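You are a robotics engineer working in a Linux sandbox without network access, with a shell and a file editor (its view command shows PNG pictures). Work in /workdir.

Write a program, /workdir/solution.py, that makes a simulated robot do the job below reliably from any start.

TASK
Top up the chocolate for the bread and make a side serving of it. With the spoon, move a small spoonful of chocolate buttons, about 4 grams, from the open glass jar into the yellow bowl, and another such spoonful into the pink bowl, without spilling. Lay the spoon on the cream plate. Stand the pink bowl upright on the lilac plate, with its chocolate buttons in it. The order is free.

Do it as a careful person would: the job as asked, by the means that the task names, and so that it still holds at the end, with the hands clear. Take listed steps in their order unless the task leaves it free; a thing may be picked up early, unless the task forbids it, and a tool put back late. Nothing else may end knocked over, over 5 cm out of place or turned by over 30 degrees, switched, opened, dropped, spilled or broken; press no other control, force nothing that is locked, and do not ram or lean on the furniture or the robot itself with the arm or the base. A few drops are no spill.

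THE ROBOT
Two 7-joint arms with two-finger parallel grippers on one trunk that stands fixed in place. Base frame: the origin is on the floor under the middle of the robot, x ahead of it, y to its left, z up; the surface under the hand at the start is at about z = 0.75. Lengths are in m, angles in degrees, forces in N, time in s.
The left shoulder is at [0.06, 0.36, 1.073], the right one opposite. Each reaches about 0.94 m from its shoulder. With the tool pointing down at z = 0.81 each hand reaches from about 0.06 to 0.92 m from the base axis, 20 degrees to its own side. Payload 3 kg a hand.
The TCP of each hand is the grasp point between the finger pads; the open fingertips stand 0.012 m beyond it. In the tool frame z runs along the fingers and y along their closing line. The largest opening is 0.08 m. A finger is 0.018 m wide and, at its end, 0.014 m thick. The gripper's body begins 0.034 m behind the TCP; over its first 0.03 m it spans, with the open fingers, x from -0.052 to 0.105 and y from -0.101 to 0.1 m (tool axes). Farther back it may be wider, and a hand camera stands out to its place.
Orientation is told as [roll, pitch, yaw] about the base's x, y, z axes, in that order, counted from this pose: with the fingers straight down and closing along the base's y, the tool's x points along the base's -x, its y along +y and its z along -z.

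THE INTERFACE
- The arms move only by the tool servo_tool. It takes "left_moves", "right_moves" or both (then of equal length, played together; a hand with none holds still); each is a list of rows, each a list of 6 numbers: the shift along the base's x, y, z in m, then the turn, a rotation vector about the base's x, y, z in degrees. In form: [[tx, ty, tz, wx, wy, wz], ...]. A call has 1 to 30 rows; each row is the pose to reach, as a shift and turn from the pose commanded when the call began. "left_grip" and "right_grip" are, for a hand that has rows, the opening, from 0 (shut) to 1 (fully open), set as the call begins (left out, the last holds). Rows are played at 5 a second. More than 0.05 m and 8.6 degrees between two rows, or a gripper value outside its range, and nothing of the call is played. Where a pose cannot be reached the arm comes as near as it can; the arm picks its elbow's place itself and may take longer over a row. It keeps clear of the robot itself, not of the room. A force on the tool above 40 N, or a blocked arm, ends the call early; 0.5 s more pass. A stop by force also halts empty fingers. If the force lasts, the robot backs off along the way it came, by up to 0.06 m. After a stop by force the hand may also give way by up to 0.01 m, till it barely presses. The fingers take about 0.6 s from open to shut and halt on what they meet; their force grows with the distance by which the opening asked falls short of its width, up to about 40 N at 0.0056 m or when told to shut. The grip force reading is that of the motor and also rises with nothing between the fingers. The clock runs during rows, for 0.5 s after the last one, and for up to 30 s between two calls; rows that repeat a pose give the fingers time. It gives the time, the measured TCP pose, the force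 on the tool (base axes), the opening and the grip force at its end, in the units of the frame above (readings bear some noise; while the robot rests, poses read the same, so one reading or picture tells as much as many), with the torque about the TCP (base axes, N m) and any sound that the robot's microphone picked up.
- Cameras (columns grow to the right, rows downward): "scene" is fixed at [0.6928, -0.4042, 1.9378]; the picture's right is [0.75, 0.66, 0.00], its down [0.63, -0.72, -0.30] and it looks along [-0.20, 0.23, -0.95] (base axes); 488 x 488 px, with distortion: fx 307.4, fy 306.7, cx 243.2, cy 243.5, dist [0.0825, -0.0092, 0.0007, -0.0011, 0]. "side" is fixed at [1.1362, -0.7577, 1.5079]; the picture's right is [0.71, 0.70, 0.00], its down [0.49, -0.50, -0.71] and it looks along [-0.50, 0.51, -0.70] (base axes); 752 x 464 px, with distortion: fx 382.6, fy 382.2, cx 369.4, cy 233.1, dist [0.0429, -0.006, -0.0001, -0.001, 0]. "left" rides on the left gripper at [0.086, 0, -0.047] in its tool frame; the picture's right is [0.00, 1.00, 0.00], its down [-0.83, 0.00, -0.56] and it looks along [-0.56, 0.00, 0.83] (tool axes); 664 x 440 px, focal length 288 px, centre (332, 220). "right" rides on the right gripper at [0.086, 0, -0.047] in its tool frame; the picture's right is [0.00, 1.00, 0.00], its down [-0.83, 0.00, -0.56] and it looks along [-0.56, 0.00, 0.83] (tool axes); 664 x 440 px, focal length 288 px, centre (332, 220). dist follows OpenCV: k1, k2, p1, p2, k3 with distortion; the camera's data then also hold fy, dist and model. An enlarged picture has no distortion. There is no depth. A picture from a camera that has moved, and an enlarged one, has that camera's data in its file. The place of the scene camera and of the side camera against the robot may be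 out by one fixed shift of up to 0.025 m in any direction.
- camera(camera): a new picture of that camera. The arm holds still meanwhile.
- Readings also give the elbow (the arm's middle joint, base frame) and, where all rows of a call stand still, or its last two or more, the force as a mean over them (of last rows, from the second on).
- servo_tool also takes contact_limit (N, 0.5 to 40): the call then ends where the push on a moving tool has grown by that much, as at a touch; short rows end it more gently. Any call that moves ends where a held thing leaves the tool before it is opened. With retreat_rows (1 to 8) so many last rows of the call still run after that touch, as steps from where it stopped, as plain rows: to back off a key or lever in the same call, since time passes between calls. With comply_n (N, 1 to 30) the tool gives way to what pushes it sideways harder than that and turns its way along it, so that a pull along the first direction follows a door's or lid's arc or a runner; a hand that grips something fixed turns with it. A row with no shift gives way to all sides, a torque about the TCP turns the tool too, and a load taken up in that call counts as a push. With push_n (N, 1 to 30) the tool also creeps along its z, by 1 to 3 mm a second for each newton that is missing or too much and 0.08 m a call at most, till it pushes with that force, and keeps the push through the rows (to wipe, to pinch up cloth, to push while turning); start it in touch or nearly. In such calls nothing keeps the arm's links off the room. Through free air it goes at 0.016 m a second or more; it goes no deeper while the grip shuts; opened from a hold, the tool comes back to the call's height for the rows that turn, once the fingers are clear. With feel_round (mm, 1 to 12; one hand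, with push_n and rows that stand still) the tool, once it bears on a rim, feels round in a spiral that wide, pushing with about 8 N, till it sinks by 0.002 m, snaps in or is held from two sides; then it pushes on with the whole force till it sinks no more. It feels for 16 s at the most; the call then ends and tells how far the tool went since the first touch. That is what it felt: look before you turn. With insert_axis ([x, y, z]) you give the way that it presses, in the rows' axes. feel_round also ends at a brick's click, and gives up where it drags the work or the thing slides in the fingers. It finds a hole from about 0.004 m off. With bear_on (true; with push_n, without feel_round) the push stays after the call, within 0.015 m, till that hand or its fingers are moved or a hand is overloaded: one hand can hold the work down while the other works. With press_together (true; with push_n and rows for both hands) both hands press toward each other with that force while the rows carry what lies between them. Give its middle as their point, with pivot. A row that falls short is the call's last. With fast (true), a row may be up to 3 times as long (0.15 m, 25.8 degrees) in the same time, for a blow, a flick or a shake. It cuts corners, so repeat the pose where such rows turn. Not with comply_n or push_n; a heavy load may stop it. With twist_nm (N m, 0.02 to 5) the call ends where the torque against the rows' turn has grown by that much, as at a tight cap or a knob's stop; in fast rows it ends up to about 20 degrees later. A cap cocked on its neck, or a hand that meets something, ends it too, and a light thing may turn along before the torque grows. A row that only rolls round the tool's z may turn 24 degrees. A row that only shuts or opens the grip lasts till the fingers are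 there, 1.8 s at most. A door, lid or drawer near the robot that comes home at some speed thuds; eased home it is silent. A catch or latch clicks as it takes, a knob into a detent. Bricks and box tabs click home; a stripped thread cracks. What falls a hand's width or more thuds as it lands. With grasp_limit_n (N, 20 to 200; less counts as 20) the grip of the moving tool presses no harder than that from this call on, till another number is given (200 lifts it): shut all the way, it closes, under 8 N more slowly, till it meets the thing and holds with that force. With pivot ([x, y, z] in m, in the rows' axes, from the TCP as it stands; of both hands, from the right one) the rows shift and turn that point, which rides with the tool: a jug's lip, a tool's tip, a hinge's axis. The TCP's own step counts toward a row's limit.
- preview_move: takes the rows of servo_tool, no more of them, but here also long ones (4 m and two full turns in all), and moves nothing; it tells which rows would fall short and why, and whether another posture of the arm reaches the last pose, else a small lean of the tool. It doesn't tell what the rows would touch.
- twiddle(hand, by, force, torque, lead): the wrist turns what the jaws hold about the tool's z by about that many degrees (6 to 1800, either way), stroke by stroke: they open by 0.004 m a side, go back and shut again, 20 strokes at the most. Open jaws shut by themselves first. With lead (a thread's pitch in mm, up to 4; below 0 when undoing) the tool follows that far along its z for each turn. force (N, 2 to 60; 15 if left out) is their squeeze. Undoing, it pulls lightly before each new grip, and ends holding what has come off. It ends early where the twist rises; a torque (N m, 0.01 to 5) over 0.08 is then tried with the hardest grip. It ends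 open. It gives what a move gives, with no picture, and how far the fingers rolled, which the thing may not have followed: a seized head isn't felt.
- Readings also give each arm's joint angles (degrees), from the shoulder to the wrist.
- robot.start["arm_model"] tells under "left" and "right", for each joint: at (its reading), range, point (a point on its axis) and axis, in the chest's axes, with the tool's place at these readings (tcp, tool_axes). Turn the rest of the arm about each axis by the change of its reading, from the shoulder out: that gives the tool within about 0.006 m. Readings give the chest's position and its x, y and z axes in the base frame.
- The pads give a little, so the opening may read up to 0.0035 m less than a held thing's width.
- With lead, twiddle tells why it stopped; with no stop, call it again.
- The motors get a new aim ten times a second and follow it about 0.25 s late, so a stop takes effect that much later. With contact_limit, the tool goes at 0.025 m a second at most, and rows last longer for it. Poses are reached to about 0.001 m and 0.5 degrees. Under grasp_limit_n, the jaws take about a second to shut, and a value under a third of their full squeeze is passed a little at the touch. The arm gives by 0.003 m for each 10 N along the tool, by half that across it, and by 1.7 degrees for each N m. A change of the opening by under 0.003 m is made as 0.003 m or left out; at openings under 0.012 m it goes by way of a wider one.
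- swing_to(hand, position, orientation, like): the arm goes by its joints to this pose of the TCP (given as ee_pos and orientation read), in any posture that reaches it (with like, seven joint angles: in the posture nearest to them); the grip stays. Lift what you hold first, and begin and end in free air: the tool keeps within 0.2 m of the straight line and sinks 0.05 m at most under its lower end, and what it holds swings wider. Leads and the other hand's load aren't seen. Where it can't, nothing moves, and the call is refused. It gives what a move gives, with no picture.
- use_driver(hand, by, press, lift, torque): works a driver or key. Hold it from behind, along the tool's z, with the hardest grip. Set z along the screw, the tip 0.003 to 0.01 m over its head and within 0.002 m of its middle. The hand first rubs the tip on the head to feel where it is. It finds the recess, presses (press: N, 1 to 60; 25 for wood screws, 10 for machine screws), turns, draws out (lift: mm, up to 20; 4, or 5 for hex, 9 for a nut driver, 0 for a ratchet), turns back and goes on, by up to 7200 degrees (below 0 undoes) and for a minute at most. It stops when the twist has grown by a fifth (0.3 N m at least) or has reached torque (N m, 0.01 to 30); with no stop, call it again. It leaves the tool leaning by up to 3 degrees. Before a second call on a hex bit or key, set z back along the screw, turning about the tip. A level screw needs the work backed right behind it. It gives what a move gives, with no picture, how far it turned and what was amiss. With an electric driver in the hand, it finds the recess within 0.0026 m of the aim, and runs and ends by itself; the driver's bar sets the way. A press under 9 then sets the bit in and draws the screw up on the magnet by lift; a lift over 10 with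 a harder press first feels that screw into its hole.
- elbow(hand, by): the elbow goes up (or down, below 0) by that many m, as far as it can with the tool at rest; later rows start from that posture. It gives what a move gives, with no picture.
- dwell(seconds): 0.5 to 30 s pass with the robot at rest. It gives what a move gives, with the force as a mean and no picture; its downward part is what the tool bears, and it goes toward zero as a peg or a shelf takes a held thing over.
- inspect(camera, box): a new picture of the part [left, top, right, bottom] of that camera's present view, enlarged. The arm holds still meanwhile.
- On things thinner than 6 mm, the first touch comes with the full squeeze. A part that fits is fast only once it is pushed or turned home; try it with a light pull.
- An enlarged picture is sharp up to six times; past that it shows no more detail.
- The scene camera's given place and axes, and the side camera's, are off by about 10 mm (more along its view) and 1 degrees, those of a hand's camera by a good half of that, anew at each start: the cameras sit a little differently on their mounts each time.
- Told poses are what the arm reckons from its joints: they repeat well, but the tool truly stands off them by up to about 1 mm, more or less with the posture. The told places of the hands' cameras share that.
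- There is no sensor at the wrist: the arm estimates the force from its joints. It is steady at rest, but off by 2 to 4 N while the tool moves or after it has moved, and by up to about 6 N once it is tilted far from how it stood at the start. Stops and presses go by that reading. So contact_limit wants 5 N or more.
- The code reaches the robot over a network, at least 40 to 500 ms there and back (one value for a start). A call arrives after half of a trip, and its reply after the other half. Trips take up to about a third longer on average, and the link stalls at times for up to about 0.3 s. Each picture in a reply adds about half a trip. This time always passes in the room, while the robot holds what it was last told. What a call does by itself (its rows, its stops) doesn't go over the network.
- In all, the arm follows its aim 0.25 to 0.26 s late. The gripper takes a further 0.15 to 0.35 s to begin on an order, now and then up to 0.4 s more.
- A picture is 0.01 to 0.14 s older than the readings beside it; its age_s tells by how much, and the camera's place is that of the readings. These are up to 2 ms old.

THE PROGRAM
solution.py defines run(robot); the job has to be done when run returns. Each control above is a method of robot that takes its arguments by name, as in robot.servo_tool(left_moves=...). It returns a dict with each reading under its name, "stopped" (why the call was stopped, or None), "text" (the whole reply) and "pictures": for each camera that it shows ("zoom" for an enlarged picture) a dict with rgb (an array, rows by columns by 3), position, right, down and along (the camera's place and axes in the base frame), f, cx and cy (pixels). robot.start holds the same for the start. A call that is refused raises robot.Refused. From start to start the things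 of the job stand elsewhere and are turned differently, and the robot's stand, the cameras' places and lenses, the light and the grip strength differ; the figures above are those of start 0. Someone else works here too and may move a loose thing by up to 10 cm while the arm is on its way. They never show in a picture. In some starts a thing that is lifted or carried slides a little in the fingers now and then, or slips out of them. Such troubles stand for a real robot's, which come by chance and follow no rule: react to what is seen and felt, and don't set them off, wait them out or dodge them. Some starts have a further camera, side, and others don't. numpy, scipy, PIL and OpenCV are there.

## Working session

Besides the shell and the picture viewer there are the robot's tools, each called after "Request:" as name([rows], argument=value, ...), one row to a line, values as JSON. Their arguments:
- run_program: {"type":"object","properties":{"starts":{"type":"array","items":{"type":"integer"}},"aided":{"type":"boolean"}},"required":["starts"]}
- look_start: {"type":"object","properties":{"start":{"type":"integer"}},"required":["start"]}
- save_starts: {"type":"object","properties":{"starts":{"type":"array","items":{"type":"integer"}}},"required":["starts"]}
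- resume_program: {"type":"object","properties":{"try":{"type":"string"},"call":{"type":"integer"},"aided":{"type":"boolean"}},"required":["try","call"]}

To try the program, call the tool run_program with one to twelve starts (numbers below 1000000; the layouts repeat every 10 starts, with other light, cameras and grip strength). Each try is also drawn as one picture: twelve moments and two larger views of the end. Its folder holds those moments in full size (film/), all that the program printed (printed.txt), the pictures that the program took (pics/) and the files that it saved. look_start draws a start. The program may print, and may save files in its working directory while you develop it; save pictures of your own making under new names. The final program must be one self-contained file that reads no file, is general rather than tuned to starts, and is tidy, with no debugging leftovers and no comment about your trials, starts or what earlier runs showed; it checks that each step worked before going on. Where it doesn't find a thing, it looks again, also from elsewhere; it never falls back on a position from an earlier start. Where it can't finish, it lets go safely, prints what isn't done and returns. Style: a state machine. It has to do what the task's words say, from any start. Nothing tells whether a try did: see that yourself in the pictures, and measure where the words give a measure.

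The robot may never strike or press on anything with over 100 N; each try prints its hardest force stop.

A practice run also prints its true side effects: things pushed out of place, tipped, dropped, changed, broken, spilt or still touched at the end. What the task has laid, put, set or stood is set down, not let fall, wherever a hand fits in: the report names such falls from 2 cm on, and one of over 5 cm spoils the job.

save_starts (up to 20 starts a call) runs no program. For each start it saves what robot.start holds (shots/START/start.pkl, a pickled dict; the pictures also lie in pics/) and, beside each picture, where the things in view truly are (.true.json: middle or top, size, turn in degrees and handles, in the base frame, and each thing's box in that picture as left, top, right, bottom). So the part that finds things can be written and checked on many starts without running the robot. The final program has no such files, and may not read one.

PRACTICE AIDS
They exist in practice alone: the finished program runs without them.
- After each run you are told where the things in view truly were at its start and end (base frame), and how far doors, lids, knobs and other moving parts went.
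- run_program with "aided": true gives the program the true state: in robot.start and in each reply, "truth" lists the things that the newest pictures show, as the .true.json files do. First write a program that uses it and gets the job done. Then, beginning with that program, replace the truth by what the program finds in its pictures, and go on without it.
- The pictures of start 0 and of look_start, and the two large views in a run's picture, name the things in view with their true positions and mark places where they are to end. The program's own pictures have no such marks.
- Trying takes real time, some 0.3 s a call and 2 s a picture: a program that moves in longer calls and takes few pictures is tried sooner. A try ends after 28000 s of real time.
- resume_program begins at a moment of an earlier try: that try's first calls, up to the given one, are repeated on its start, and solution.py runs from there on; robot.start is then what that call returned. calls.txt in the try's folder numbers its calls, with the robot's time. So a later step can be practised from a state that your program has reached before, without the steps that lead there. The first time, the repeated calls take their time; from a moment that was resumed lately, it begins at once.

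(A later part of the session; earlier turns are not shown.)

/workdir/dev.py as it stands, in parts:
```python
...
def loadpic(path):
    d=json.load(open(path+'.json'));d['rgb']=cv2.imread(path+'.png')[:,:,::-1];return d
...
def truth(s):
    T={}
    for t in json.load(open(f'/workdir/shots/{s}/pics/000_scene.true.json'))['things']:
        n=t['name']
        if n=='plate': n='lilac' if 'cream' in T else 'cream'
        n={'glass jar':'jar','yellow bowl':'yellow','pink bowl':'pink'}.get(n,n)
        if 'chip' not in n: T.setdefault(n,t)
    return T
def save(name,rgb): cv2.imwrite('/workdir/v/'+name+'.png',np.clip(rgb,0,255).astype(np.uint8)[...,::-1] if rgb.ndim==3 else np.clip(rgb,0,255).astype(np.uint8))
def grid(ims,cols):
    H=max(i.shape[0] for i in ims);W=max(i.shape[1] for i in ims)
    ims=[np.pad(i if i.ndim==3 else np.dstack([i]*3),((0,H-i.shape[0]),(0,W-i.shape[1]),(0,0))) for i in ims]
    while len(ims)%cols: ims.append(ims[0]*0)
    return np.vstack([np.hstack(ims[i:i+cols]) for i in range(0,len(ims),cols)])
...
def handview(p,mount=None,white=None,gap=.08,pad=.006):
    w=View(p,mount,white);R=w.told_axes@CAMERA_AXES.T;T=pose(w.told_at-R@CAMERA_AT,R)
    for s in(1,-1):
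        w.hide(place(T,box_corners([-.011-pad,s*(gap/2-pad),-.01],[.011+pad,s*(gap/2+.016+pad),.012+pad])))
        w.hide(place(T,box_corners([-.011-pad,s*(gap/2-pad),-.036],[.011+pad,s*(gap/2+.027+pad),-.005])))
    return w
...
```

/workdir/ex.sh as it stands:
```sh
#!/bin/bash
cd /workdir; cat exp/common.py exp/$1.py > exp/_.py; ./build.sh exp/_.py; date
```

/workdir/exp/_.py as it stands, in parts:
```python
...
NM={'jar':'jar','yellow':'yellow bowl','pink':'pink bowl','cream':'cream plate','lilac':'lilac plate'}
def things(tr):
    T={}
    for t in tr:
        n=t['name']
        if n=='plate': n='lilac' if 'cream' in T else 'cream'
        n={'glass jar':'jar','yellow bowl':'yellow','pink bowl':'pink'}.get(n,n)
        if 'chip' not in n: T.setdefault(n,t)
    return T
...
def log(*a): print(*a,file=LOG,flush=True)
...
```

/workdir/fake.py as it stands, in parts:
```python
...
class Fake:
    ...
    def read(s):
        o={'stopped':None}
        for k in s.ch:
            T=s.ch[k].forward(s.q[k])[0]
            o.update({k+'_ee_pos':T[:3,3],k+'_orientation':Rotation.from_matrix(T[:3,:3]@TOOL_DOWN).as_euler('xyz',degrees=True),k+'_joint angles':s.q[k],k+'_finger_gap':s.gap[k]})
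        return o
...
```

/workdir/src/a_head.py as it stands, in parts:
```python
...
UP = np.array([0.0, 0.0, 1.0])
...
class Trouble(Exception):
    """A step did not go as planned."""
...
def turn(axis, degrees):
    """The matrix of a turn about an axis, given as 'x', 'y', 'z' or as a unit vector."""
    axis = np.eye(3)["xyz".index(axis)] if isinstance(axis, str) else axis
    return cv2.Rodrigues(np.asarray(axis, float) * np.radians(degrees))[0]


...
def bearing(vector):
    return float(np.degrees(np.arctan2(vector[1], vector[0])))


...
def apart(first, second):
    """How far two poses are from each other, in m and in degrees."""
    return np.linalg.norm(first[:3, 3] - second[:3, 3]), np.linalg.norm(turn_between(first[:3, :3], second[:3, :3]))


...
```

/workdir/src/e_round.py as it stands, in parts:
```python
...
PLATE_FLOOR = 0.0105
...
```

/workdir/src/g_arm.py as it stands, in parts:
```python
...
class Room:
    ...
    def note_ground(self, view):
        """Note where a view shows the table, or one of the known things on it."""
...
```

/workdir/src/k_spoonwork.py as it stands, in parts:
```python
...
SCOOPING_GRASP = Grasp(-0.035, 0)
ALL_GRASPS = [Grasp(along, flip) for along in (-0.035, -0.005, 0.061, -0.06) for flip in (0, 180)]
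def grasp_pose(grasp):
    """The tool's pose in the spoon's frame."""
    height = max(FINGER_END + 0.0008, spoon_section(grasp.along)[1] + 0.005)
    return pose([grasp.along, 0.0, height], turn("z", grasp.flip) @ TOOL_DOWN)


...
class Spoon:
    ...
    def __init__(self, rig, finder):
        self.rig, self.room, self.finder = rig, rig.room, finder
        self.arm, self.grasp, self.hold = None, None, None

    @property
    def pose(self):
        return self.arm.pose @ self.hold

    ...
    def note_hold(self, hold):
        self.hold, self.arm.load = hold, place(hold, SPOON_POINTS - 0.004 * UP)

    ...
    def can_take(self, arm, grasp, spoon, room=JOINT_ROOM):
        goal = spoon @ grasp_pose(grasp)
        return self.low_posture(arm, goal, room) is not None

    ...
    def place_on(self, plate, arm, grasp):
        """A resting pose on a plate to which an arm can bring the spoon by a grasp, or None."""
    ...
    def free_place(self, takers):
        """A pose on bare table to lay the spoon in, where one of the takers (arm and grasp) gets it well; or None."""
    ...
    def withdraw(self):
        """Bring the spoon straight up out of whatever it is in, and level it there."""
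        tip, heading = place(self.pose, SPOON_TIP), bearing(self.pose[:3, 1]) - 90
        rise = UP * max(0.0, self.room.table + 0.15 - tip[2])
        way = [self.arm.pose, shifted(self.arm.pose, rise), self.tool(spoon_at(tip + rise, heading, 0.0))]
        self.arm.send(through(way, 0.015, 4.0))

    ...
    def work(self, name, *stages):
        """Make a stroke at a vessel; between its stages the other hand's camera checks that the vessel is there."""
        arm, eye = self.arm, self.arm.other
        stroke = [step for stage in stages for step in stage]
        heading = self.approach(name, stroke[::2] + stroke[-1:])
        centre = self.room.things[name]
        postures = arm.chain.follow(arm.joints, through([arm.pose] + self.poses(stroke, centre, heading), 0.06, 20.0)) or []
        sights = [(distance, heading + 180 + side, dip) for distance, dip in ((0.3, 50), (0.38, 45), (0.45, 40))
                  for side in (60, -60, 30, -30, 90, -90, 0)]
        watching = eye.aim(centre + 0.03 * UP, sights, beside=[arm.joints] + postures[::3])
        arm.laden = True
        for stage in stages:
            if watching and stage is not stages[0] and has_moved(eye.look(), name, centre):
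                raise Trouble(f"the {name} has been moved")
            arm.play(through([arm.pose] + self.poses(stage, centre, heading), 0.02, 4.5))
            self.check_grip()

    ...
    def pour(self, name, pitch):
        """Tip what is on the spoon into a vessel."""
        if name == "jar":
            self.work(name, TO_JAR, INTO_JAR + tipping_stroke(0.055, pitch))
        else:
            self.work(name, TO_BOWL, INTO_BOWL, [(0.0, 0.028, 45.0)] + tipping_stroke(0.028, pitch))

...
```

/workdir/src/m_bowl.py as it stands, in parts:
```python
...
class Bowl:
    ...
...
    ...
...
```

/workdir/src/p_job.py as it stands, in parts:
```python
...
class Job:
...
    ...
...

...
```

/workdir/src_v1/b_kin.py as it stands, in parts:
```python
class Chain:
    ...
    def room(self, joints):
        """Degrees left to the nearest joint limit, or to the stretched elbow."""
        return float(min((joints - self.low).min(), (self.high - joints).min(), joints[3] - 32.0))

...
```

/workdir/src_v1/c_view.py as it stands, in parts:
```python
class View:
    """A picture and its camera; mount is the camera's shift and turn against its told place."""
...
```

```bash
    """Handles the pink bowl; hold is its pose in the frame of the tool that has it."""

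    def __init__(self, rig, finder):
        self.rig, self.room, self.finder = rig, rig.room, finder
        self.arm, self.hold = None, None

    @property
    def pose(self):
        return self.arm.pose @ self.hold

    @property
    def gripped(self):
        return 0.0012 < self.arm.gap < 0.008

    def check_grip(self):
        if not self.gripped:
            raise Trouble("the pink bowl is not in the fingers")

    def let_go(self):
        """Open the fingers, note about where the bowl is left, and draw the hand back."""
        arm, foot = self.arm, self.pose[:3, 3]
        arm.grip(0.02)
        on_plate = span(foot, self.room.things["lilac plate"]) < 0.04
        self.room.things["pink bowl"] = np.r_[foot[:2], self.room.table + PLATE_FLOOR * on_plate]
        self.arm, arm.load, arm.laden = None, np.zeros((0, 3)), False
        arm.send(between(arm.pose, shifted(arm.pose, -0.06 * arm.pose[:3, 2]), 0.01))
        arm.grip(0.08)

    def way(self, arm, joints, bowl, hold, foot):
        """The tool's poses that carry the bowl upright, and no higher than need be, to over a place; or None."""
        tool, heading = np.linalg.inv(hold), bearing(bowl[:3, 0])
        body = np.r_[BOWL_POINTS, place(tool, HAND_POINTS)]
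        for height in (0.035, 0.065, 0.13):
            options = []
            for by in sorted(range(-120, 121, 20), key=abs):
                start = pose(np.r_[bowl[:2, 3], self.room.table + height], bowl[:3, :3])
                end = pose(np.r_[foot[:2], start[2, 3]], turn("z", heading + by))
                down = pose(foot, end[:3, :3])
                free = self.room.clearance(place(down @ tool, HAND_POINTS), but=("pink bowl",))
                if free < 0.005 or any(self.room.clearance(place(step, body), but=("pink bowl",)) < 0.012
                                       for step in between(start, end)):
                    continue
                ease = arm.ease(joints, [step @ tool for step in through([bowl, start, end, down], 0.05, 12.0)], 0.0)
                if ease > JOINT_ROOM:
                    options.append((min(ease, 15.0) + 500 * min(free, 0.02) - abs(by) / 100, by, [start @ tool, end @ tool]))
                    if options[-1][0] > 23.0:
                        break
            if options:
                return max(options)[2]
        return None

    def choose_grasp(self, foot):
        """An arm, its grasp and its posture by which the bowl can be taken and brought to a place."""
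        bowl, options = pose(self.room.things["pink bowl"]), []
        for arm in (self.rig.right, self.rig.left):
            for grasp in (rim_grasp(azimuth, flip) for azimuth in range(0, 360, 20) for flip in (0, 180)):
                goal = bowl @ grasp
                fingers = np.concatenate([box_corners(*box) for box in finger_boxes(0.03)])
                free = self.room.clearance(place(goal, np.r_[HAND_POINTS, fingers]), but=("pink bowl",))
                joints = arm.posture(goal, 0.004, whole=False) if free > 0.004 else None
                ease = -1.0 if joints is None else arm.ease(joints, between(goal, shifted(goal, 0.17 * UP)), 0.0)
                if ease > JOINT_ROOM:
                    options.append((min(ease, 20.0) + 1000 * min(free, 0.015) + 30 * (arm is self.rig.right), arm, grasp, joints))
        for _, arm, grasp, joints in sorted(options, key=lambda option: -option[0]):
            if self.way(arm, joints, bowl, np.linalg.inv(grasp), foot):
                return arm, grasp, joints
        raise Trouble("the pink bowl can't be brought to the lilac plate")

    def pick(self, foot):
        """Take the bowl by its rim, to bring it to a place; tells whether it was still there."""
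        arm, grasp, joints = self.choose_grasp(foot)
        centre = self.room.things["pink bowl"]
        goal = pose(centre) @ grasp
        arm.hover(goal, joints, shifted(goal, 0.07 * UP))
        if has_moved(arm.look(), "pink bowl", centre):
            return False
        arm.move(shifted(goal, -0.04 * goal[:3, 2]), 0.015, opening=0.03)
        if has_moved(arm.look(), "pink bowl", centre):
            return False
        arm.move(goal, 0.004, contact_limit=7)
        arm.grip(0.0)
        arm.grip(0.0)
        self.arm, self.hold = arm, np.linalg.inv(grasp)
        arm.load, arm.laden = place(self.hold, BOWL_POINTS), True
        del self.room.things["pink bowl"]
        self.check_grip()
        arm.move(shifted(goal, 0.02 * UP), 0.004)
        self.check_grip()
        return True

    def stand(self, foot, plate=None):
        """Carry the bowl to a place and set it down; tells whether the plate there, if any, was still there."""
        arm = self.arm
        way = self.way(arm, arm.joints, self.pose, self.hold, foot)
        if way is None:
            raise Trouble("there is no free way for the pink bowl")
        arm.move(way[0], 0.008)
        arm.move(way[1], 0.015, 4.0)
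        for height in (self.pose[2, 3] - foot[2], 0.014):
            arm.move(shifted(arm.pose, UP * (foot[2] + height - self.pose[2, 3])), 0.005, contact_limit=8)
            self.check_grip()
            if plate and has_moved(arm.look(), plate, self.room.things[plate]):
                return False
        self.set_down(0.022)
        return True

    def set_down(self, by):
        """Lower the bowl till it touches, by so far at the most, and let go."""
        touched = self.arm.send(between(self.arm.pose, shifted(self.arm.pose, -by * UP), 0.0006), contact_limit=6)
        if not touched:
            raise Trouble("the pink bowl touched nothing")
        self.let_go()

    def look_for(self, plate):
        """Hold the bowl aside, so that the camera sees round the plate's old place, and measure the plate."""
        arm = self.arm
        arm.move(shifted(arm.pose, UP * (self.room.table + 0.13 - self.pose[2, 3])), 0.01)
        for _ in range(3):
            centre = self.room.things[plate]
            shift = (centre - place(arm.pose, CAMERA_AT)) * [1, 1, 0]
            arm.send(between(arm.pose, shifted(arm.pose, shift), 0.015))
            self.check_grip()
            if self.finder.measure(arm, plate):
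                return
            if span(centre, self.room.things[plate]) < 0.015:
                self.finder.search([plate], centre)
E
cat > src/p_job.py <<'E'


BUTTON_GRAMS = 0.7
SERVING = (5, 6)
MOST_SCOOPS = 30
MOST_STEPS = 160
MOST_TROUBLES = 14


class Job:
    """The state machine: each state does one step, checks it and gives the next state."""

    def __init__(self, robot):
        self.rig = Rig(robot)
        self.room, self.finder = self.rig.room, Finder(self.rig)
        self.spoon, self.bowl = Spoon(self.rig, self.finder), Bowl(self.rig, self.finder)
        self.surveyed = self.spoon_laid = self.bowl_stood = self.checked = False
        self.served = {"yellow bowl": 0, "pink bowl": 0}
        self.on_spoon, self.poured_into, self.tippings = 0, None, 0
        self.scoops, self.misses, self.depth = 0, 0, 0.0145
        self.failed_grasps = []

    def run(self):
        state, troubles = self.choose, 0
        for _ in range(MOST_STEPS):
            try:
                state = state()
            except (Trouble, self.rig.robot.Refused) as trouble:
                print(f"{state.__name__}: {trouble}")
                state, troubles = self.recover, troubles + 1
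            if state is None or troubles > MOST_TROUBLES:
                break
        self.finish()

    @property
    def short_bowl(self):
        """The bowl that is to get buttons next, or None."""
        short = [name for name, count in self.served.items() if count < SERVING[0]]
        return short[0] if short and self.scoops < MOST_SCOOPS else None

    def choose(self):
        if not self.surveyed:
            return self.survey
        if self.bowl.arm:
            return self.stand_bowl
        if self.spoon.arm:
            if self.spoon.arm.laden or (self.short_bowl and (self.spoon.arm, self.spoon.grasp) in self.takers()):
                return self.inspect
            return self.shift_spoon if self.short_bowl else self.lay_spoon
        if not self.spoon_laid:
            return self.fetch_spoon
        if not self.bowl_stood:
            return self.fetch_bowl
        return None if self.checked else self.check

    def survey(self):
        self.finder.search(list(KINDS) + ["spoon"])
        self.finder.calibrate(self.rig.left, "jar")
        self.finder.calibrate(self.rig.right, "pink bowl")
        for name in ("yellow bowl", "lilac plate", "cream plate"):
            self.finder.locate(name)
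        self.surveyed = True
        return self.choose

    def takers(self):
        """The arms and grasps by which the spoon's next task can be done."""
        if self.short_bowl:
            return [(self.rig.left, SCOOPING_GRASP)]
        return [(arm, grasp) for arm in (self.rig.right, self.rig.left) for grasp in ALL_GRASPS[:2]
                if self.spoon.place_on("cream plate", arm, grasp) is not None]

    def fetch_spoon(self):
        spoon = self.finder.locate_spoon()
        options = self.takers() + [(arm, grasp) for grasp in ALL_GRASPS for arm in (self.rig.left, self.rig.right)]
        for arm, grasp in options:
            failures = sum(old == (arm, grasp) and span(where, spoon[:3, 3]) < 0.01 for old, where in self.failed_grasps)
            if failures < 2 and self.spoon.can_take(arm, grasp, spoon):
                self.failed_grasps.append(((arm, grasp), spoon[:3, 3]))
                if self.spoon.pick(arm, grasp):
                    self.failed_grasps.clear()
                return self.choose
        raise Trouble("the spoon lies where no hand can take it")

    def shift_spoon(self):
        """Lay the spoon on the table, to be taken anew."""
        spoon = self.spoon.free_place(self.takers())
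        if spoon is None:
            raise Trouble("there is no free place for the spoon")
        self.spoon.lay(spoon)
        return self.choose

    def inspect(self):
        count = self.spoon.inspect()
        if count is None:
            return self.empty_spoon if self.spoon.arm.laden and not self.tippings else self.shift_spoon
        if self.poured_into:
            self.served[self.poured_into] += max(0, self.on_spoon - count)
        self.on_spoon, self.poured_into = count, None
        slide, roll, pitch = np.abs(self.spoon.slippage())
        if self.short_bowl and count and self.tippings < 3 and roll < 12 and pitch < 30 and self.fits(count):
            return self.pour
        if self.short_bowl and slide < 0.012 and roll < 3.5 and pitch < 17:
            return self.scoop
        if count and self.tippings < 3:
            return self.empty_spoon
        self.spoon.arm.laden = False
        return self.shift_spoon if self.short_bowl else self.lay_spoon

    def fits(self, count):
        """Whether this spoonful will do; after many that didn't, a serving is made up in parts."""
        total = self.served[self.short_bowl] + count
        return total <= SERVING[1] and (total >= SERVING[0] or self.misses >= 10)

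    def scoop(self):
        if self.misses and self.on_spoon:
            lack = np.mean(SERVING) - self.served[self.short_bowl] - self.on_spoon
            self.depth = np.clip(self.depth - 0.0006 * lack, 0.010, 0.024)
        self.misses, self.tippings = self.misses + 1, 0
        self.spoon.scoop(self.depth, 0.040)
        self.scoops += 1
        return self.inspect

    def pour(self):
        self.poured_into = self.short_bowl
        self.spoon.pour(self.poured_into, 80.0 + 8.0 * self.tippings)
        self.misses, self.tippings = 0, self.tippings + 1
        return self.inspect

    def empty_spoon(self):
        self.tippings += 1
        self.spoon.pour("jar", 77.0 + 8.0 * self.tippings)
        return self.inspect

    def spoon_on_plate(self):
        """Look whether the spoon lies on the cream plate."""
        plate, spoon = self.finder.locate("cream plate"), self.finder.locate_spoon()
        return span(plate, spoon[:3, 3]) < 0.04 and span(plate, place(spoon, SPOON_HOLLOW)) < 0.065

    def lay_spoon(self):
        self.finder.locate("cream plate")
        spoon = self.spoon.place_on("cream plate", self.spoon.arm, self.spoon.grasp)
        if spoon is None:
            return self.shift_spoon
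        if self.spoon.lay(spoon, "cream plate"):
            self.spoon_laid = self.spoon_on_plate()
        return self.choose

    def fetch_bowl(self):
        plate = self.finder.locate("lilac plate")
        self.finder.locate("pink bowl")
        self.bowl.pick(plate + UP * PLATE_FLOOR)
        return self.choose

    def bowl_on_plate(self):
        """Look whether the pink bowl stands upright with the lilac plate showing all round it."""
        bowl = self.finder.locate("pink bowl")
        arm = self.finder.go_and_see(bowl + UP * KINDS["pink bowl"].height, 0.36)
        if arm is None:
            raise Trouble("the pink bowl can't be looked at")
        view = arm.look()
        ring = np.array([[radius * flat(angle) for radius in np.arange(0.05, 0.1, 0.002)] for angle in range(0, 360, 10)])
        lilac, _ = view.sample(colour_mask(view, "lilac plate").astype(np.float32), ring + np.r_[bowl[:2], self.room.table + 0.017])
        self.ring = (lilac.sum(axis=1) > 0.7).mean()
        return self.ring > 0.45

    def stand_bowl(self):
        if self.bowl.stand(self.room.things["lilac plate"] + UP * PLATE_FLOOR, "lilac plate"):
            self.bowl_stood = self.bowl_on_plate()
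        else:
            self.bowl.look_for("lilac plate")
        return self.choose

    def check(self):
        self.spoon_laid = self.checked = self.spoon_on_plate()
        return self.choose

    def recover(self):
        """Bring the hands into free air, and forget what they have lost."""
        self.poured_into = self.poured_into if self.spoon.arm and self.spoon.gripped else None
        for handler in (self.spoon, self.bowl):
            if handler.arm:
                handler.arm.grip(0.0)
                if not handler.gripped:
                    handler.let_go()
        if self.spoon.arm:
            self.spoon.withdraw()
        for arm in (self.rig.left, self.rig.right):
            if arm not in (self.spoon.arm, self.bowl.arm):
                arm.send(between(arm.pose, arm.raised(arm.pose, 0.13), 0.015))
                arm.grip(0.08)
        return self.choose

    def put_down(self):
        """Leave what the hands still hold on the table."""
        if self.bowl.arm:
            self.bowl.set_down(self.bowl.pose[2, 3] - self.room.table + 0.008)
        if self.spoon.arm:
            spoon = self.spoon.free_place([(self.spoon.arm, self.spoon.grasp)])
            if spoon is not None:
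                self.spoon.lay(spoon)

    def finish(self):
        for step in (self.put_down, self.rig.left.park, self.rig.right.park):
            try:
                step()
            except (Trouble, self.rig.robot.Refused) as trouble:
                print(f"finish: {trouble}")
        for name, count in self.served.items():
            print(f"{'Done' if count >= SERVING[0] else 'Not done'}: the {name} got about {count * BUTTON_GRAMS:.1f} g")
        print(f"{'Done' if self.spoon_laid else 'Not done'}: laying the spoon on the cream plate")
        print(f"{'Done' if self.bowl_stood else 'Not done'}: standing the pink bowl on the lilac plate")
E
cat > src/z_run.py <<'E'


def run(robot):
    Job(robot).run()
E
cat > exp/full.py <<'E'
import time, traceback
DATA=[]
def clock(j): return round(j.rig.reading['clock'])
def wrapstate(name):
    f=getattr(Job,name)
    def g(self,*a):
        t=time.process_time()
        try: r=f(self,*a)
        except Exception as e:
            log(clock(self),name,'!!',repr(e));raise
        sp=self.spoon
        log(clock(self),name,'->',getattr(r,'__name__',r),'cpu',round(time.process_time()-t,1),*([self.on_spoon,self.served,'slip',np.round(np.array(sp.slippage())*[1000,1,1],1),'d',round(self.depth,4),sp.arm.gap] if name=='inspect' else [(sp.arm.side,tuple(sp.grasp))] if name=='fetch_spoon' and sp.arm else []))
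        return r
    g.__name__=name;setattr(Job,name,g)
for n in 'survey fetch_spoon shift_spoon inspect scoop pour empty_spoon lay_spoon fetch_bowl stand_bowl check recover'.split(): wrapstate(n)
_fb=find_buttons
def find_buttons(views,spoon):
    r=_fb(views,spoon);DATA.append(dict(views=[pack(v) for v in views],fit=spoon,par=len(r)));pickle.dump(DATA,open('data.pkl','wb'));return r
_hm=has_moved;HM=[]
def has_moved(view,name,centre):
    places,scores,seen=round_scores(view,name,centre[2],centre-.04,centre+.04);near=np.linalg.norm(places-centre,axis=1)<.012
    r=_hm(view,name,centre);log('   moved?',name,r,'best %.2f here %.2f seen %.2f'%(scores.max(),scores[near].max(),seen[near].mean()));return r
_fs=fit_spoon
def fit_spoon(views,*a):
    r=_fs(views,*a);log('   fit',len(views),round(r[1],2));return r
@guarded
def run(robot):
    job=Job(robot);job.run();log('ring',getattr(job,'ring',None),{k:v.round(3).tolist() for k,v in job.room.things.items()},job.room.spoon[:3,3] if job.room.spoon is not None else None)
    ims=[]
    for n in ('yellow bowl','pink bowl','cream plate'):
        c=job.room.things[n];arm=job.finder.go_and_see(c+UP*.03,.24);ims.append(arm.look(c+UP*.01,.06 if 'bowl' in n else .1).rgb)
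    cv2.imwrite('end.png',np.hstack(ims)[...,::-1]);job.rig.left.park();job.rig.right.park()
E
sed -i 's/np.interp(along, SPOON_SHAPE\[:, 0\], SPOON_SHAPE\[:, 3\])/spoon_section(along)[2]/' src/k_spoonwork.py; ./ex.sh full; python3 -m pyflakes solution.py 2>/dev/null | head
```

```text
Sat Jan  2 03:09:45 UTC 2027
```

```bash
cd /workdir && python3 - <<'E'
def sub(path, old, new, count=1):
    s=open(path).read(); assert s.count(old)>=1, (path, old); open(path,'w').write(s.replace(old,new,count))
K='src/k_spoonwork.py';J='src/p_job.py'
sub(K,'''        self.arm, self.grasp, self.hold = None, None, None
''','''        self.arm, self.grasp, self.hold = None, None, None
        self.tipped_into = None
''')
sub(K,'''                raise Trouble(f"the {name} has been moved")
''','''                raise Trouble(f"the {name} has been moved")
            self.tipped_into = name if stage is stages[-1] else None
''')
sub(J,'self.on_spoon, self.poured_into, self.tippings = 0, None, 0','self.on_spoon, self.tippings = 0, 0')
sub(J,'''        if self.poured_into:
            self.served[self.poured_into] += max(0, self.on_spoon - count)
        self.on_spoon, self.poured_into = count, None
''','''        self.note_count(count)
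''')
sub(J,'''    def inspect(self):
        count = self.spoon.inspect()
        if count is None:
''','''    def note_count(self, count):
        """Note how many buttons are on the spoon; those gone since it was tipped into a bowl are in that."""
        if self.spoon.tipped_into in self.served:
            self.served[self.spoon.tipped_into] += max(0, self.on_spoon - count)
        self.on_spoon, self.spoon.tipped_into = count, None

    def inspect(self):
        count = self.spoon.inspect()
        if count is None:
            self.note_count(0)
''')
sub(J,'''        self.poured_into = self.short_bowl
        self.spoon.pour(self.poured_into, 80.0''','''        self.spoon.pour(self.short_bowl, 80.0''')
sub(J,'''        self.poured_into = self.poured_into if self.spoon.arm and self.spoon.gripped else None
''','')
sub(J,'''            self.spoon.withdraw()
''','''            self.spoon.withdraw()
        else:
            self.note_count(0)
''')
E
./ex.sh full; cat > t8.py <<'E'
from fake import *
import time
from multiprocessing import Pool
def job_for(n):
    job=Job(Fake(n));T=truth(n);room=job.room
    for k,N in NM.items(): room.things[N]=np.array([*T[k]['centre'][:2],.75])
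    room.spoon=pose([*T['spoon']['centre'][:2],.75],turn('z',T['spoon']['yaw']))
    s=10+n
    wh={k:View(loadpic(f'runs/007_start{s}/pics/000_{k}')).white for k in('left','right')}
    for f in [f[:-4] for f in sorted(glob.glob(f'runs/007_start{s}/pics/*.png'))]:
        k=f.split('_')[-1]
        if k in wh and '/000_' not in f: room.note_ground(handview(loadpic(f),None,wh[k]))
    return job
def hold(job,arm,g):
    sp=job.spoon;sp.arm,sp.grasp=arm,g;sp.note_hold(np.linalg.inv(grasp_pose(g)));job.room.spoon=None
def one(n):
    job=job_for(n);sp=job.spoon;room=job.room;L,R=job.rig.left,job.rig.right;o=[n];t=time.process_time()
    def tick():
        nonlocal t;d=time.process_time()-t;t=time.process_time();return f'{d:.1f}s'
    S=room.spoon
    o+=['take',''.join(a.side[0] if sp.can_take(a,g,S) else '-' for g in ALL_GRASPS for a in(L,R)),tick()]
    arm,g=next((a,g) for g in ALL_GRASPS for a in(L,R) if sp.can_take(a,g,S));hold(job,arm,g)
    f=sp.free_place(job.takers());o+=['free',None if f is None else (f[:2,3].round(2).tolist(),round(bearing(f[:3,0]))),tick()]
    sp.arm.load=np.zeros((0,3));hold(job,L,SCOOPING_GRASP);job.served={k:5 for k in job.served}
    p=sp.place_on('cream plate',L,SCOOPING_GRASP);o+=['plate',None if p is None else (round(bearing(p[:3,0])),round(p[2,3],4),round(float(np.degrees(-p[2,0])),1)),tick()]
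    if p is None:
        tk=job.takers();f=sp.free_place(tk);o+=['relay',len(tk),None if f is None else (f[:2,3].round(2).tolist(),round(bearing(f[:3,0]))),tick()];p=sp.place_on('cream plate',R,SCOOPING_GRASP)
    room.spoon=p;L.load=np.zeros((0,3));foot=room.things['lilac plate']+UP*PLATE_FLOOR
    try:
        arm,g,j=job.bowl.choose_grasp(foot);w=job.bowl.way(arm,j,pose(room.things['pink bowl']),np.linalg.inv(g),foot)
        o+=['bowl',arm.side,round(bearing(g[:3,3])),'h',round(w[0][2,3]-.785,3),'turn',round(apart(*w)[1]),tick()]
    except Trouble as e: o+=[e,tick()]
    return ' '.join(map(str,o))
if __name__=='__main__':
    for l in Pool(2).map(one,range(10)): print(l)
E
OMP_NUM_THREADS=1 python3 t8.py
```

```text
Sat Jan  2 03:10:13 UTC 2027
0 take lrl-lrl-l-l-lrlr 0.3s free ([0.59, 0.2], 30) 0.6s plate None 0.2s relay 2 ([0.59, 0.2], 30) 1.7s bowl right 0 h 0.035 turn 120 1.8s
1 take lrlrlrlrlrlrlrlr 0.3s free ([0.65, 0.23], 0) 0.5s plate (-30, np.float64(0.7641), 2.0) 0.2s bowl right 0 h 0.035 turn 100 1.2s
2 take lr-rlr-r-----r-r 0.3s free ([0.53, -0.22], 30) 0.7s plate None 0.0s relay 2 ([0.53, -0.22], 30) 1.6s bowl right 40 h 0.065 turn 0 1.3s
3 take l-l-l-lrlrlr---- 0.3s free ([0.56, 0.17], -60) 0.9s plate (-45, np.float64(0.7641), 2.0) 0.4s bowl right 0 h 0.035 turn 20 1.1s
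4 take -rlr-rlr-rl--rlr 0.4s free ([0.53, 0.05], -90) 0.9s plate (-15, np.float64(0.7641), 2.0) 0.2s bowl right 0 h 0.065 turn 60 1.4s
5 take -r-rlr-rlr-r-r-r 0.3s free ([0.59, -0.22], -60) 2.1s plate (-15, np.float64(0.7641), 2.0) 0.2s bowl right 0 h 0.035 turn 40 1.3s
6 take lr-rlr-rlrlrlr-r 0.3s free ([0.59, 0.26], 90) 0.5s plate (-15, np.float64(0.7641), 2.0) 0.4s bowl right 40 h 0.065 turn 0 0.8s
7 take lrlrlrlrlrlrlrlr 0.3s free ([0.59, -0.19], 0) 0.9s plate (-15, np.float64(0.7641), 2.0) 0.3s bowl right 40 h 0.035 turn 120 3.4s
8 take lrlrlrlrlrl--r-r 0.3s free ([0.47, 0.17], 30) 0.5s plate (-45, np.float64(0.7641), 2.0) 0.2s bowl right 0 h 0.035 turn 80 1.1s
9 take -r-r-r---------r 0.3s free ([0.56, -0.22], 0) 0.6s plate (-75, np.float64(0.7641), 2.0) 0.4s bowl right 20 h 0.065 turn 0 1.1s
```

Request:
run_program(starts=[0,1,4,5])

```text
start 0: the program ran to its end; ended at 1063 s after 656 calls; force stops 0; side effects: none; picture: runs/014_start0/film.png
truly, at the start (base frame, m): spoon middle [0.529, 0.21, 0.759], turned 92.0 degrees; glass jar middle [0.648, 0.356, 0.804], turned 43.0 degrees; yellow bowl middle [0.664, -0.089, 0.775], turned 168.0 degrees; pink bowl middle [0.392, -0.055, 0.775], turned 50.0 degrees; plate middle [0.453, -0.373, 0.759], turned 118.0 degrees; plate middle [0.891, -0.424, 0.759], turned -126.0 degrees; chocolate chip middle [0.661, -0.107, 0.759], turned 109.0 degrees; chocolate chip middle [0.79, 0.073, 0.777], turned -166.0 degrees; chocolate chip middle [0.657, -0.094, 0.759], turned 165.0 degrees; chocolate chip middle [0.644, -0.075, 0.762], turned 54.0 degrees; chocolate chip middle [0.801, 0.071, 0.779], turned -147.0 degrees; chocolate chip middle [0.775, 0.058, 0.766], turned 155.0 degrees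; chocolate chip middle [0.806, 0.078, 0.777], turned 117.0 degrees; chocolate chip middle [0.678, -0.102, 0.759], turned 168.0 degrees; chocolate chip middle [0.656, -0.077, 0.759], turned -134.0 degrees; chocolate chip middle [0.666, -0.085, 0.759], turned 80.0 degrees
truly, at the end (base frame, m): spoon middle [0.438, -0.361, 0.773], turned -45.0 degrees; glass jar middle [0.648, 0.355, 0.804], turned 43.0 degrees; yellow bowl middle [0.664, -0.089, 0.775], turned 168.0 degrees; pink bowl middle [0.889, -0.42, 0.785], turned 170.0 degrees; plate middle [0.455, -0.375, 0.759], turned 118.0 degrees; plate middle [0.891, -0.424, 0.759], turned -126.0 degrees
fetch_bowl: the lilac plate is not to be seen
fetch_bowl: the lilac plate is not to be seen
fetch_bowl: the lilac plate is not to be seen
fetch_bowl: the lilac plate is not to be seen
fetch_bowl: the lilac plate is not to be seen
fetch_bowl: the lilac plate is not to be seen
fetch_bowl: the lilac plate is not to be seen
fetch_bowl: the lilac plate is not to be seen
fetch_bowl: the lilac plate is not to be seen
fetch_bowl: the lilac plate is not to be seen
fetch_bowl: the lilac plate is not to be seen
fetch_bowl: the lilac plate is not to be seen
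fetch_bowl: the lilac plate is not to be seen
fetch_bowl: the lilac plate is not to be seen
fetch_bowl: the lilac plate is not to be seen
Done: the yellow bowl got about 4.2 g
Done: the pink bowl got about 4.2 g
Done: laying the spoon on the cream plate
Not done: standing the pink bowl on the lilac plate

start 1: the program ran to its end; ended at 1147 s after 701 calls; force stops 0; side effects: none; picture: runs/014_start1/film.png
truly, at the start (base frame, m): spoon middle [0.406, 0.185, 0.759], turned -21.0 degrees; glass jar middle [0.64, 0.45, 0.804], turned 99.0 degrees; yellow bowl middle [0.606, 0.037, 0.775], turned -90.0 degrees; pink bowl middle [0.353, 0.005, 0.775], turned 24.0 degrees; plate middle [0.435, -0.343, 0.759], turned -14.0 degrees; plate middle [0.851, -0.228, 0.759], turned 88.0 degrees; chocolate chip middle [0.74, 0.123, 0.777], turned -166.0 degrees; chocolate chip middle [0.756, 0.128, 0.777], turned 117.0 degrees; chocolate chip middle [0.751, 0.121, 0.779], turned -147.0 degrees; chocolate chip middle [0.772, 0.136, 0.777], turned 97.0 degrees; chocolate chip middle [0.763, 0.118, 0.777], turned 141.0 degrees; chocolate chip middle [0.725, 0.108, 0.766], turned 155.0 degrees; chocolate chip middle [0.742, 0.097, 0.777], turned 85.0 degrees; chocolate chip middle [0.753, 0.107, 0.777], turned 18.0 degrees; chocolate chip middle [0.773, 0.161, 0.765], turned 127.0 degrees; chocolate chip middle [0.773, 0.117, 0.779], turned 137.0 degrees
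truly, at the end (base frame, m): spoon middle [0.418, -0.339, 0.773], turned -16.0 degrees; glass jar middle [0.64, 0.449, 0.804], turned 100.0 degrees; yellow bowl middle [0.606, 0.037, 0.775], turned -90.0 degrees; pink bowl middle [0.85, -0.229, 0.785], turned -74.0 degrees; plate middle [0.438, -0.344, 0.759], turned -15.0 degrees; plate middle [0.851, -0.228, 0.759], turned 88.0 degrees
fetch_bowl: the lilac plate is not to be seen
fetch_bowl: the lilac plate is not to be seen
fetch_bowl: the lilac plate is not to be seen
fetch_bowl: the lilac plate is not to be seen
fetch_bowl: the lilac plate is not to be seen
fetch_bowl: the lilac plate is not to be seen
fetch_bowl: the lilac plate is not to be seen
fetch_bowl: the lilac plate is not to be seen
fetch_bowl: the lilac plate is not to be seen
fetch_bowl: the lilac plate is not to be seen
fetch_bowl: the lilac plate is not to be seen
fetch_bowl: the lilac plate is not to be seen
fetch_bowl: the lilac plate is not to be seen
fetch_bowl: the lilac plate is not to be seen
fetch_bowl: the lilac plate is not to be seen
Done: the yellow bowl got about 3.5 g
Done: the pink bowl got about 4.2 g
Done: laying the spoon on the cream plate
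Not done: standing the pink bowl on the lilac plate

start 4: the program ran to its end; ended at 755 s after 341 calls; force stops 0; side effects: none; picture: runs/014_start4/film.png
truly, at the start (base frame, m): spoon middle [0.422, 0.238, 0.759], turned 89.0 degrees; glass jar middle [0.667, 0.27, 0.804], turned 103.0 degrees; yellow bowl middle [0.636, -0.08, 0.775], turned -84.0 degrees; pink bowl middle [0.38, -0.028, 0.775], turned 36.0 degrees; plate middle [0.504, -0.297, 0.759], turned -120.0 degrees; plate middle [0.783, -0.358, 0.759], turned 128.0 degrees; chocolate chip middle [0.611, -0.104, 0.773], turned -19.0 degrees; chocolate chip middle [0.6, -0.094, 0.767], turned -121.0 degrees; chocolate chip middle [0.616, -0.095, 0.769], turned 72.0 degrees; chocolate chip middle [0.608, -0.091, 0.764], turned -12.0 degrees; chocolate chip middle [0.631, -0.113, 0.76], turned -15.0 degrees; chocolate chip middle [0.628, -0.104, 0.762], turned 162.0 degrees; chocolate chip middle [0.62, -0.095, 0.759], turned -124.0 degrees; chocolate chip middle [0.608, -0.084, 0.76], turned -179.0 degrees; chocolate chip middle [0.627, -0.092, 0.759], turned -26.0 degrees; chocolate chip middle [0.638, -0.102, 0.759], turned -122.0 degrees
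truly, at the end (base frame, m): spoon middle [0.485, -0.292, 0.773], turned -16.0 degrees; glass jar middle [0.667, 0.269, 0.804], turned 104.0 degrees; yellow bowl middle [0.636, -0.08, 0.775], turned -84.0 degrees; pink bowl middle [0.825, -0.281, 0.785], turned -58.0 degrees; plate middle [0.506, -0.297, 0.759], turned -121.0 degrees; plate middle [0.779, -0.366, 0.759], turned 122.0 degrees
fetch_spoon: the spoon is not in the fingers
stand_bowl: there is no free way for the pink bowl
stand_bowl: there is no free way for the pink bowl
stand_bowl: there is no free way for the pink bowl
stand_bowl: there is no free way for the pink bowl
stand_bowl: there is no free way for the pink bowl
stand_bowl: there is no free way for the pink bowl
stand_bowl: there is no free way for the pink bowl
stand_bowl: there is no free way for the pink bowl
stand_bowl: there is no free way for the pink bowl
stand_bowl: there is no free way for the pink bowl
stand_bowl: there is no free way for the pink bowl
stand_bowl: there is no free way for the pink bowl
stand_bowl: there is no free way for the pink bowl
stand_bowl: there is no free way for the pink bowl
Done: the yellow bowl got about 3.5 g
Done: the pink bowl got about 3.5 g
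Done: laying the spoon on the cream plate
Not done: standing the pink bowl on the lilac plate

start 5: the program ran to its end; ended at 1457 s after 844 calls; force stops 0; side effects: none; picture: runs/014_start5/film.png
truly, at the start (base frame, m): spoon middle [0.342, 0.181, 0.759], turned -79.0 degrees; glass jar middle [0.703, 0.314, 0.804], turned 52.0 degrees; yellow bowl middle [0.61, 0.012, 0.775], turned 59.0 degrees; pink bowl middle [0.388, -0.092, 0.775], turned -95.0 degrees; plate middle [0.458, -0.313, 0.759], turned 154.0 degrees; plate middle [0.767, -0.453, 0.759], turned 3.0 degrees; chocolate chip middle [0.74, 0.073, 0.777], turned -166.0 degrees; chocolate chip middle [0.756, 0.078, 0.777], turned 117.0 degrees; chocolate chip middle [0.751, 0.071, 0.779], turned -147.0 degrees; chocolate chip middle [0.772, 0.086, 0.777], turned 97.0 degrees; chocolate chip middle [0.633, 0.035, 0.76], turned 128.0 degrees; chocolate chip middle [0.644, 0.015, 0.773], turned 124.0 degrees; chocolate chip middle [0.773, 0.111, 0.765], turned 127.0 degrees; chocolate chip middle [0.621, 0.03, 0.759], turned 21.0 degrees; chocolate chip middle [0.63, 0.026, 0.762], turned -55.0 degrees; chocolate chip middle [0.725, 0.058, 0.766], turned 155.0 degrees
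truly, at the end (base frame, m): spoon middle [0.439, -0.305, 0.772], turned -13.0 degrees; glass jar middle [0.706, 0.304, 0.804], turned 50.0 degrees; yellow bowl middle [0.61, 0.012, 0.775], turned 59.0 degrees; pink bowl middle [0.766, -0.453, 0.785], turned -54.0 degrees; plate middle [0.462, -0.313, 0.759], turned 152.0 degrees; plate middle [0.767, -0.453, 0.759], turned 3.0 degrees
fetch_spoon: the spoon is not in the fingers
inspect: the spoon is not in the fingers
fetch_bowl: the lilac plate is not to be seen
fetch_bowl: the lilac plate is not to be seen
fetch_bowl: the lilac plate is not to be seen
fetch_bowl: the lilac plate is not to be seen
fetch_bowl: the lilac plate is not to be seen
fetch_bowl: the lilac plate is not to be seen
fetch_bowl: the lilac plate is not to be seen
fetch_bowl: the lilac plate is not to be seen
fetch_bowl: the lilac plate is not to be seen
fetch_bowl: the lilac plate is not to be seen
fetch_bowl: the lilac plate is not to be seen
fetch_bowl: the lilac plate is not to be seen
fetch_bowl: the lilac plate is not to be seen
Done: the yellow bowl got about 3.5 g
Done: the pink bowl got about 3.5 g
Done: laying the spoon on the cream plate
Not done: standing the pink bowl on the lilac plate
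```

```bash
cd /workdir && cat > lg.sh <<'E'
#!/bin/bash
# compact log
for d in "$@"; do echo "== $d"; awk '/^   /{sub(/^ +/,""); gsub(/moved\? /,""); gsub(/ bowl| plate|best |here |seen /," "); gsub(/ +/," "); acc=acc" |"$0; next} {print $0 acc; acc=""}' runs/$d/log.txt | sed 's/ bowl//g; s/cpu [0-9]\.[0-9]//; s/[{}'"'"']//g; s/  */ /g' | awk '!(/recover|!!/ && seen[$2 $3 $4 $5 $6 $7]++>1)'; done
E
chmod +x lg.sh; ./lg.sh 014_start0 014_start4 014_start5; python3 - <<'E'
from dev import *
save('a',grid([cv2.resize(cv2.imread(f'runs/014_start{s}/end.png')[...,::-1],None,fx=.6,fy=.6,interpolation=cv2.INTER_AREA) for s in (0,1,4,5) if glob.glob(f'runs/014_start{s}/end.png')],1))
E
```

```text
== 014_start0
64 survey -> choose 
88 fetch_spoon -> choose (left, (-0.035, 0)) |fit 1 0.35 |fit 1 0.35 |fit 1 0.32 |fit 1 0.32
110 inspect -> scoop 0 yellow: 0, pink: 0 slip [ 1. -0.8 -1.1] d 0.0145 0.0095 |fit 3 0.4
131 scoop -> inspect 
152 inspect -> scoop 7 yellow: 0, pink: 0 slip [ 1.2 -2.8 2.4] d 0.0145 0.0095 |fit 3 0.45
179 scoop -> inspect 
198 inspect -> scoop 3 yellow: 0, pink: 0 slip [ 0.4 -1.4 9.3] d 0.0154 0.0095 |fit 3 0.42
220 scoop -> inspect 
239 inspect -> pour 6 yellow: 0, pink: 0 slip [ 0.5 -1.4 13. ] d 0.0139 0.0095 |fit 3 0.42
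266 pour -> inspect |yellow False 0.69 0.69 1.00 |yellow False 0.58 0.58 1.00
285 inspect -> scoop 0 yellow: 6, pink: 0 slip [ 0.1 -1.4 13.3] d 0.0139 0.0094 |fit 3 0.4
309 scoop -> inspect |jar False 0.99 0.98 1.00
333 inspect -> scoop 4 yellow: 6, pink: 0 slip [ 0.2 -1.6 14. ] d 0.0139 0.0095 |fit 3 0.45
360 scoop -> inspect |jar False 0.96 0.96 1.00
383 inspect -> scoop 4 yellow: 6, pink: 0 slip [ 0.1 -1. 16.8] d 0.013 0.0095 |fit 3 0.42
409 scoop -> inspect |jar False 0.94 0.93 1.00
431 inspect -> pour 6 yellow: 6, pink: 0 slip [ 0.1 -0.9 18.5] d 0.0121 0.0095 |fit 3 0.43
458 pour -> inspect |pink False 0.90 0.90 1.00 |pink False 0.60 0.60 1.00
479 inspect -> lay_spoon 0 yellow: 6, pink: 6 slip [-0.2 -0.8 19. ] d 0.0121 0.0094 |fit 3 0.4
512 lay_spoon -> choose |cream False 0.75 0.75 0.45 |cream False 0.17 0.17 0.16 |fit 1 0.24 |fit 1 0.31 |fit 1 0.24 |fit 1 0.31
535 fetch_bowl -> choose |pink False 0.96 0.96 1.00 |pink False 0.81 0.81 0.81
567 stand_bowl -> choose |lilac False 0.69 0.69 0.43 |lilac False 0.51 0.51 0.32
593 fetch_bowl !! Trouble(the lilac plate is not to be seen)
599 recover -> choose 
625 fetch_bowl !! Trouble(the lilac plate is not to be seen)
630 recover -> choose 
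ring 0.4444444444444444 jar: [0.648, 0.355, 0.75], yellow: [0.663, -0.09, 0.75], cream plate: [0.454, -0.376, 0.75], lilac plate: [0.89, -0.425, 0.75], pink: [0.887, -0.421, 0.76] [ 0.4371 -0.3605 0.7635]
== 014_start4
67 survey -> choose 
90 fetch_spoon !! Trouble(the spoon is not in the fingers) |fit 1 0.36 |fit 1 0.34 |fit 1 0.27 |fit 1 0.28
104 recover -> choose 
133 fetch_spoon -> choose (left, (-0.035, 0)) |fit 1 -0.0 |fit 1 0.23 |fit 1 0.24 |fit 1 0.24
156 inspect -> shift_spoon 0 yellow: 0, pink: 0 slip [-1.6 3.7 0.3] d 0.0145 0.009 |fit 3 0.35
180 shift_spoon -> choose 
205 fetch_spoon -> choose (left, (-0.035, 0)) |fit 1 0.23 |fit 1 0.23 |fit 1 0.32 |fit 1 0.32
227 inspect -> scoop 0 yellow: 0, pink: 0 slip [-0.6 -0.8 -0.1] d 0.0145 0.0096 |fit 3 0.44
252 scoop -> inspect 
272 inspect -> scoop 9 yellow: 0, pink: 0 slip [-0.2 -1.6 4.2] d 0.0145 0.0096 |fit 3 0.52
299 scoop -> inspect 
318 inspect -> pour 5 yellow: 0, pink: 0 slip [-0.5 -1.1 8.3] d 0.0166 0.0096 |fit 3 0.47
345 pour -> inspect |yellow False 0.78 0.78 1.00 |yellow False 0.58 0.58 1.00
367 inspect -> scoop 0 yellow: 5, pink: 0 slip [-0.7 -0.6 9. ] d 0.0166 0.0093 |fit 3 0.44
391 scoop -> inspect |jar False 1.00 1.00 1.00
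410 inspect -> scoop 4 yellow: 5, pink: 0 slip [-0.6 -0.3 11.6] d 0.0166 0.0096 |fit 3 0.47
436 scoop -> inspect |jar False 0.98 0.97 1.00
455 inspect -> scoop 7 yellow: 5, pink: 0 slip [-0.4 -0.6 13. ] d 0.0157 0.0096 |fit 3 0.5
481 scoop -> inspect |jar False 0.96 0.95 1.00
500 inspect -> pour 5 yellow: 5, pink: 0 slip [-0.7 -0. 15.3] d 0.0166 0.0096 |fit 3 0.49
526 pour -> inspect |pink False 0.86 0.86 1.00 |pink False 0.55 0.55 1.00
546 inspect -> lay_spoon 0 yellow: 5, pink: 5 slip [-0.9 0.2 16.5] d 0.0166 0.0093 |fit 3 0.42
582 lay_spoon -> choose |cream False 0.54 0.54 0.43 |cream False 0.15 0.15 0.15 |fit 1 0.2 |fit 1 0.28 |fit 1 0.19 |fit 1 0.28
607 fetch_bowl -> choose |pink False 0.96 0.96 1.00 |pink False 0.78 0.77 0.83
627 stand_bowl -> choose |lilac False 0.81 0.81 0.73 |lilac True 0.16 0.13 0.37
627 stand_bowl !! Trouble(there is no free way for the pink)
632 recover -> choose 
632 stand_bowl !! Trouble(there is no free way for the pink)
ring None jar: [0.667, 0.27, 0.75], yellow: [0.636, -0.08, 0.75], cream plate: [0.506, -0.297, 0.75], lilac plate: [0.783, -0.357, 0.75], pink: [0.808, -0.288, 0.75] [ 0.4839 -0.2916 0.7635]
== 014_start5
70 survey -> choose 
96 fetch_spoon !! Trouble(the spoon is not in the fingers) |fit 1 0.24 |fit 1 0.24 |fit 1 0.24 |fit 1 0.27
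109 recover -> choose 
144 fetch_spoon -> choose (left, (-0.035, 0)) |fit 1 -0.0 |fit 1 0.1 |fit 1 0.2 |fit 1 0.2 |fit 1 0.19 |fit 1 0.19
147 inspect !! Trouble(the spoon is not in the fingers)
158 recover -> choose 
181 fetch_spoon -> choose (left, (-0.035, 0)) |fit 1 -0.0 |fit 1 0.25 |fit 1 0.16 |fit 1 0.16
200 inspect -> shift_spoon 0 yellow: 0, pink: 0 slip [-1.1 -5.7 -2.3] d 0.0145 0.0092 |fit 3 0.32
223 shift_spoon -> choose 
260 fetch_spoon -> choose (left, (-0.035, 0)) |fit 1 0.12 |fit 1 0.12 |fit 1 0.15 |fit 1 0.15 |fit 1 0.2 |fit 1 0.2
280 inspect -> shift_spoon 0 yellow: 0, pink: 0 slip [-1.8 -4.1 0.7] d 0.0145 0.009 |fit 3 0.27
303 shift_spoon -> choose 
342 fetch_spoon -> choose (left, (-0.035, 0)) |fit 1 -0.0 |fit 1 0.13 |fit 1 0.17 |fit 1 0.18 |fit 1 0.2 |fit 1 0.2
362 inspect -> shift_spoon 0 yellow: 0, pink: 0 slip [-2.9 -6.2 0.1] d 0.0145 0.009 |fit 3 0.34
385 shift_spoon -> choose 
418 fetch_spoon -> choose (left, (-0.035, 0)) |fit 1 0.19 |fit 1 0.19 |fit 1 0.22 |fit 1 0.22
438 inspect -> scoop 0 yellow: 0, pink: 0 slip [-2.7 -1.5 -1.1] d 0.0145 0.0097 |fit 3 0.42
465 scoop -> inspect 
475 inspect -> scoop 8 yellow: 0, pink: 0 slip [-2. -0.7 4.1] d 0.0145 0.0095 |fit 3 0.46
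502 scoop -> inspect 
522 inspect -> scoop 1 yellow: 0, pink: 0 slip [-3.2 0.8 11.5] d 0.016 0.0092 |fit 3 0.47
546 scoop -> inspect |jar False 0.97 0.96 1.00
569 inspect -> empty_spoon 4 yellow: 0, pink: 0 slip [-3.6 1. 20.8] d 0.0133 0.0092 |fit 3 0.45
589 empty_spoon -> inspect |jar False 0.97 0.96 1.00
612 inspect -> shift_spoon 0 yellow: 0, pink: 0 slip [-3.7 1.1 21.3] d 0.0133 0.0092 |fit 3 0.4
635 shift_spoon -> choose 
668 fetch_spoon -> choose (left, (-0.035, 0)) |fit 1 0.24 |fit 1 0.24 |fit 1 0.29 |fit 1 0.29
688 inspect -> scoop 0 yellow: 0, pink: 0 slip [-1.4 0.7 0.2] d 0.0133 0.0097 |fit 3 0.41
713 scoop -> inspect 
732 inspect -> scoop 3 yellow: 0, pink: 0 slip [-1.5 1.4 5.4] d 0.0133 0.0097 |fit 3 0.44
757 scoop -> inspect |jar False 0.97 0.96 1.00
780 inspect -> pour 5 yellow: 0, pink: 0 slip [-2. 2.5 15.1] d 0.0118 0.0097 |fit 3 0.47
806 pour -> inspect |yellow False 0.73 0.73 1.00 |yellow False 0.52 0.52 1.00
822 inspect -> scoop 0 yellow: 5, pink: 0 slip [-2.6 1.9 15.8] d 0.0118 0.0097 |fit 3 0.39
846 scoop -> inspect |jar False 1.00 1.00 1.00
869 inspect -> pour 5 yellow: 5, pink: 0 slip [-3.1 2.3 25.3] d 0.0118 0.0097 |fit 3 0.45
896 pour -> inspect |pink False 0.90 0.90 1.00 |pink False 0.57 0.57 1.00
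912 inspect -> lay_spoon 0 yellow: 5, pink: 5 slip [-3.1 1.6 25.4] d 0.0118 0.0097 |fit 3 0.37
948 lay_spoon -> choose |cream False 0.76 0.76 0.49 |cream False 0.13 0.13 0.21 |fit 1 0.19 |fit 1 0.22 |fit 1 0.19 |fit 1 0.21
971 fetch_bowl -> choose |pink False 0.95 0.95 1.00 |pink False 0.85 0.85 0.83
1000 stand_bowl -> choose |lilac False 0.64 0.64 0.44 |lilac False 0.47 0.47 0.34
1027 fetch_bowl !! Trouble(the lilac plate is not to be seen)
1061 fetch_bowl !! Trouble(the lilac plate is not to be seen)
ring 0.3888888888888889 jar: [0.707, 0.303, 0.75], yellow: [0.61, 0.009, 0.75], cream plate: [0.461, -0.313, 0.75], lilac plate: [0.766, -0.453, 0.75], pink: [0.765, -0.453, 0.76] [ 0.4374 -0.3048 0.7634]
```

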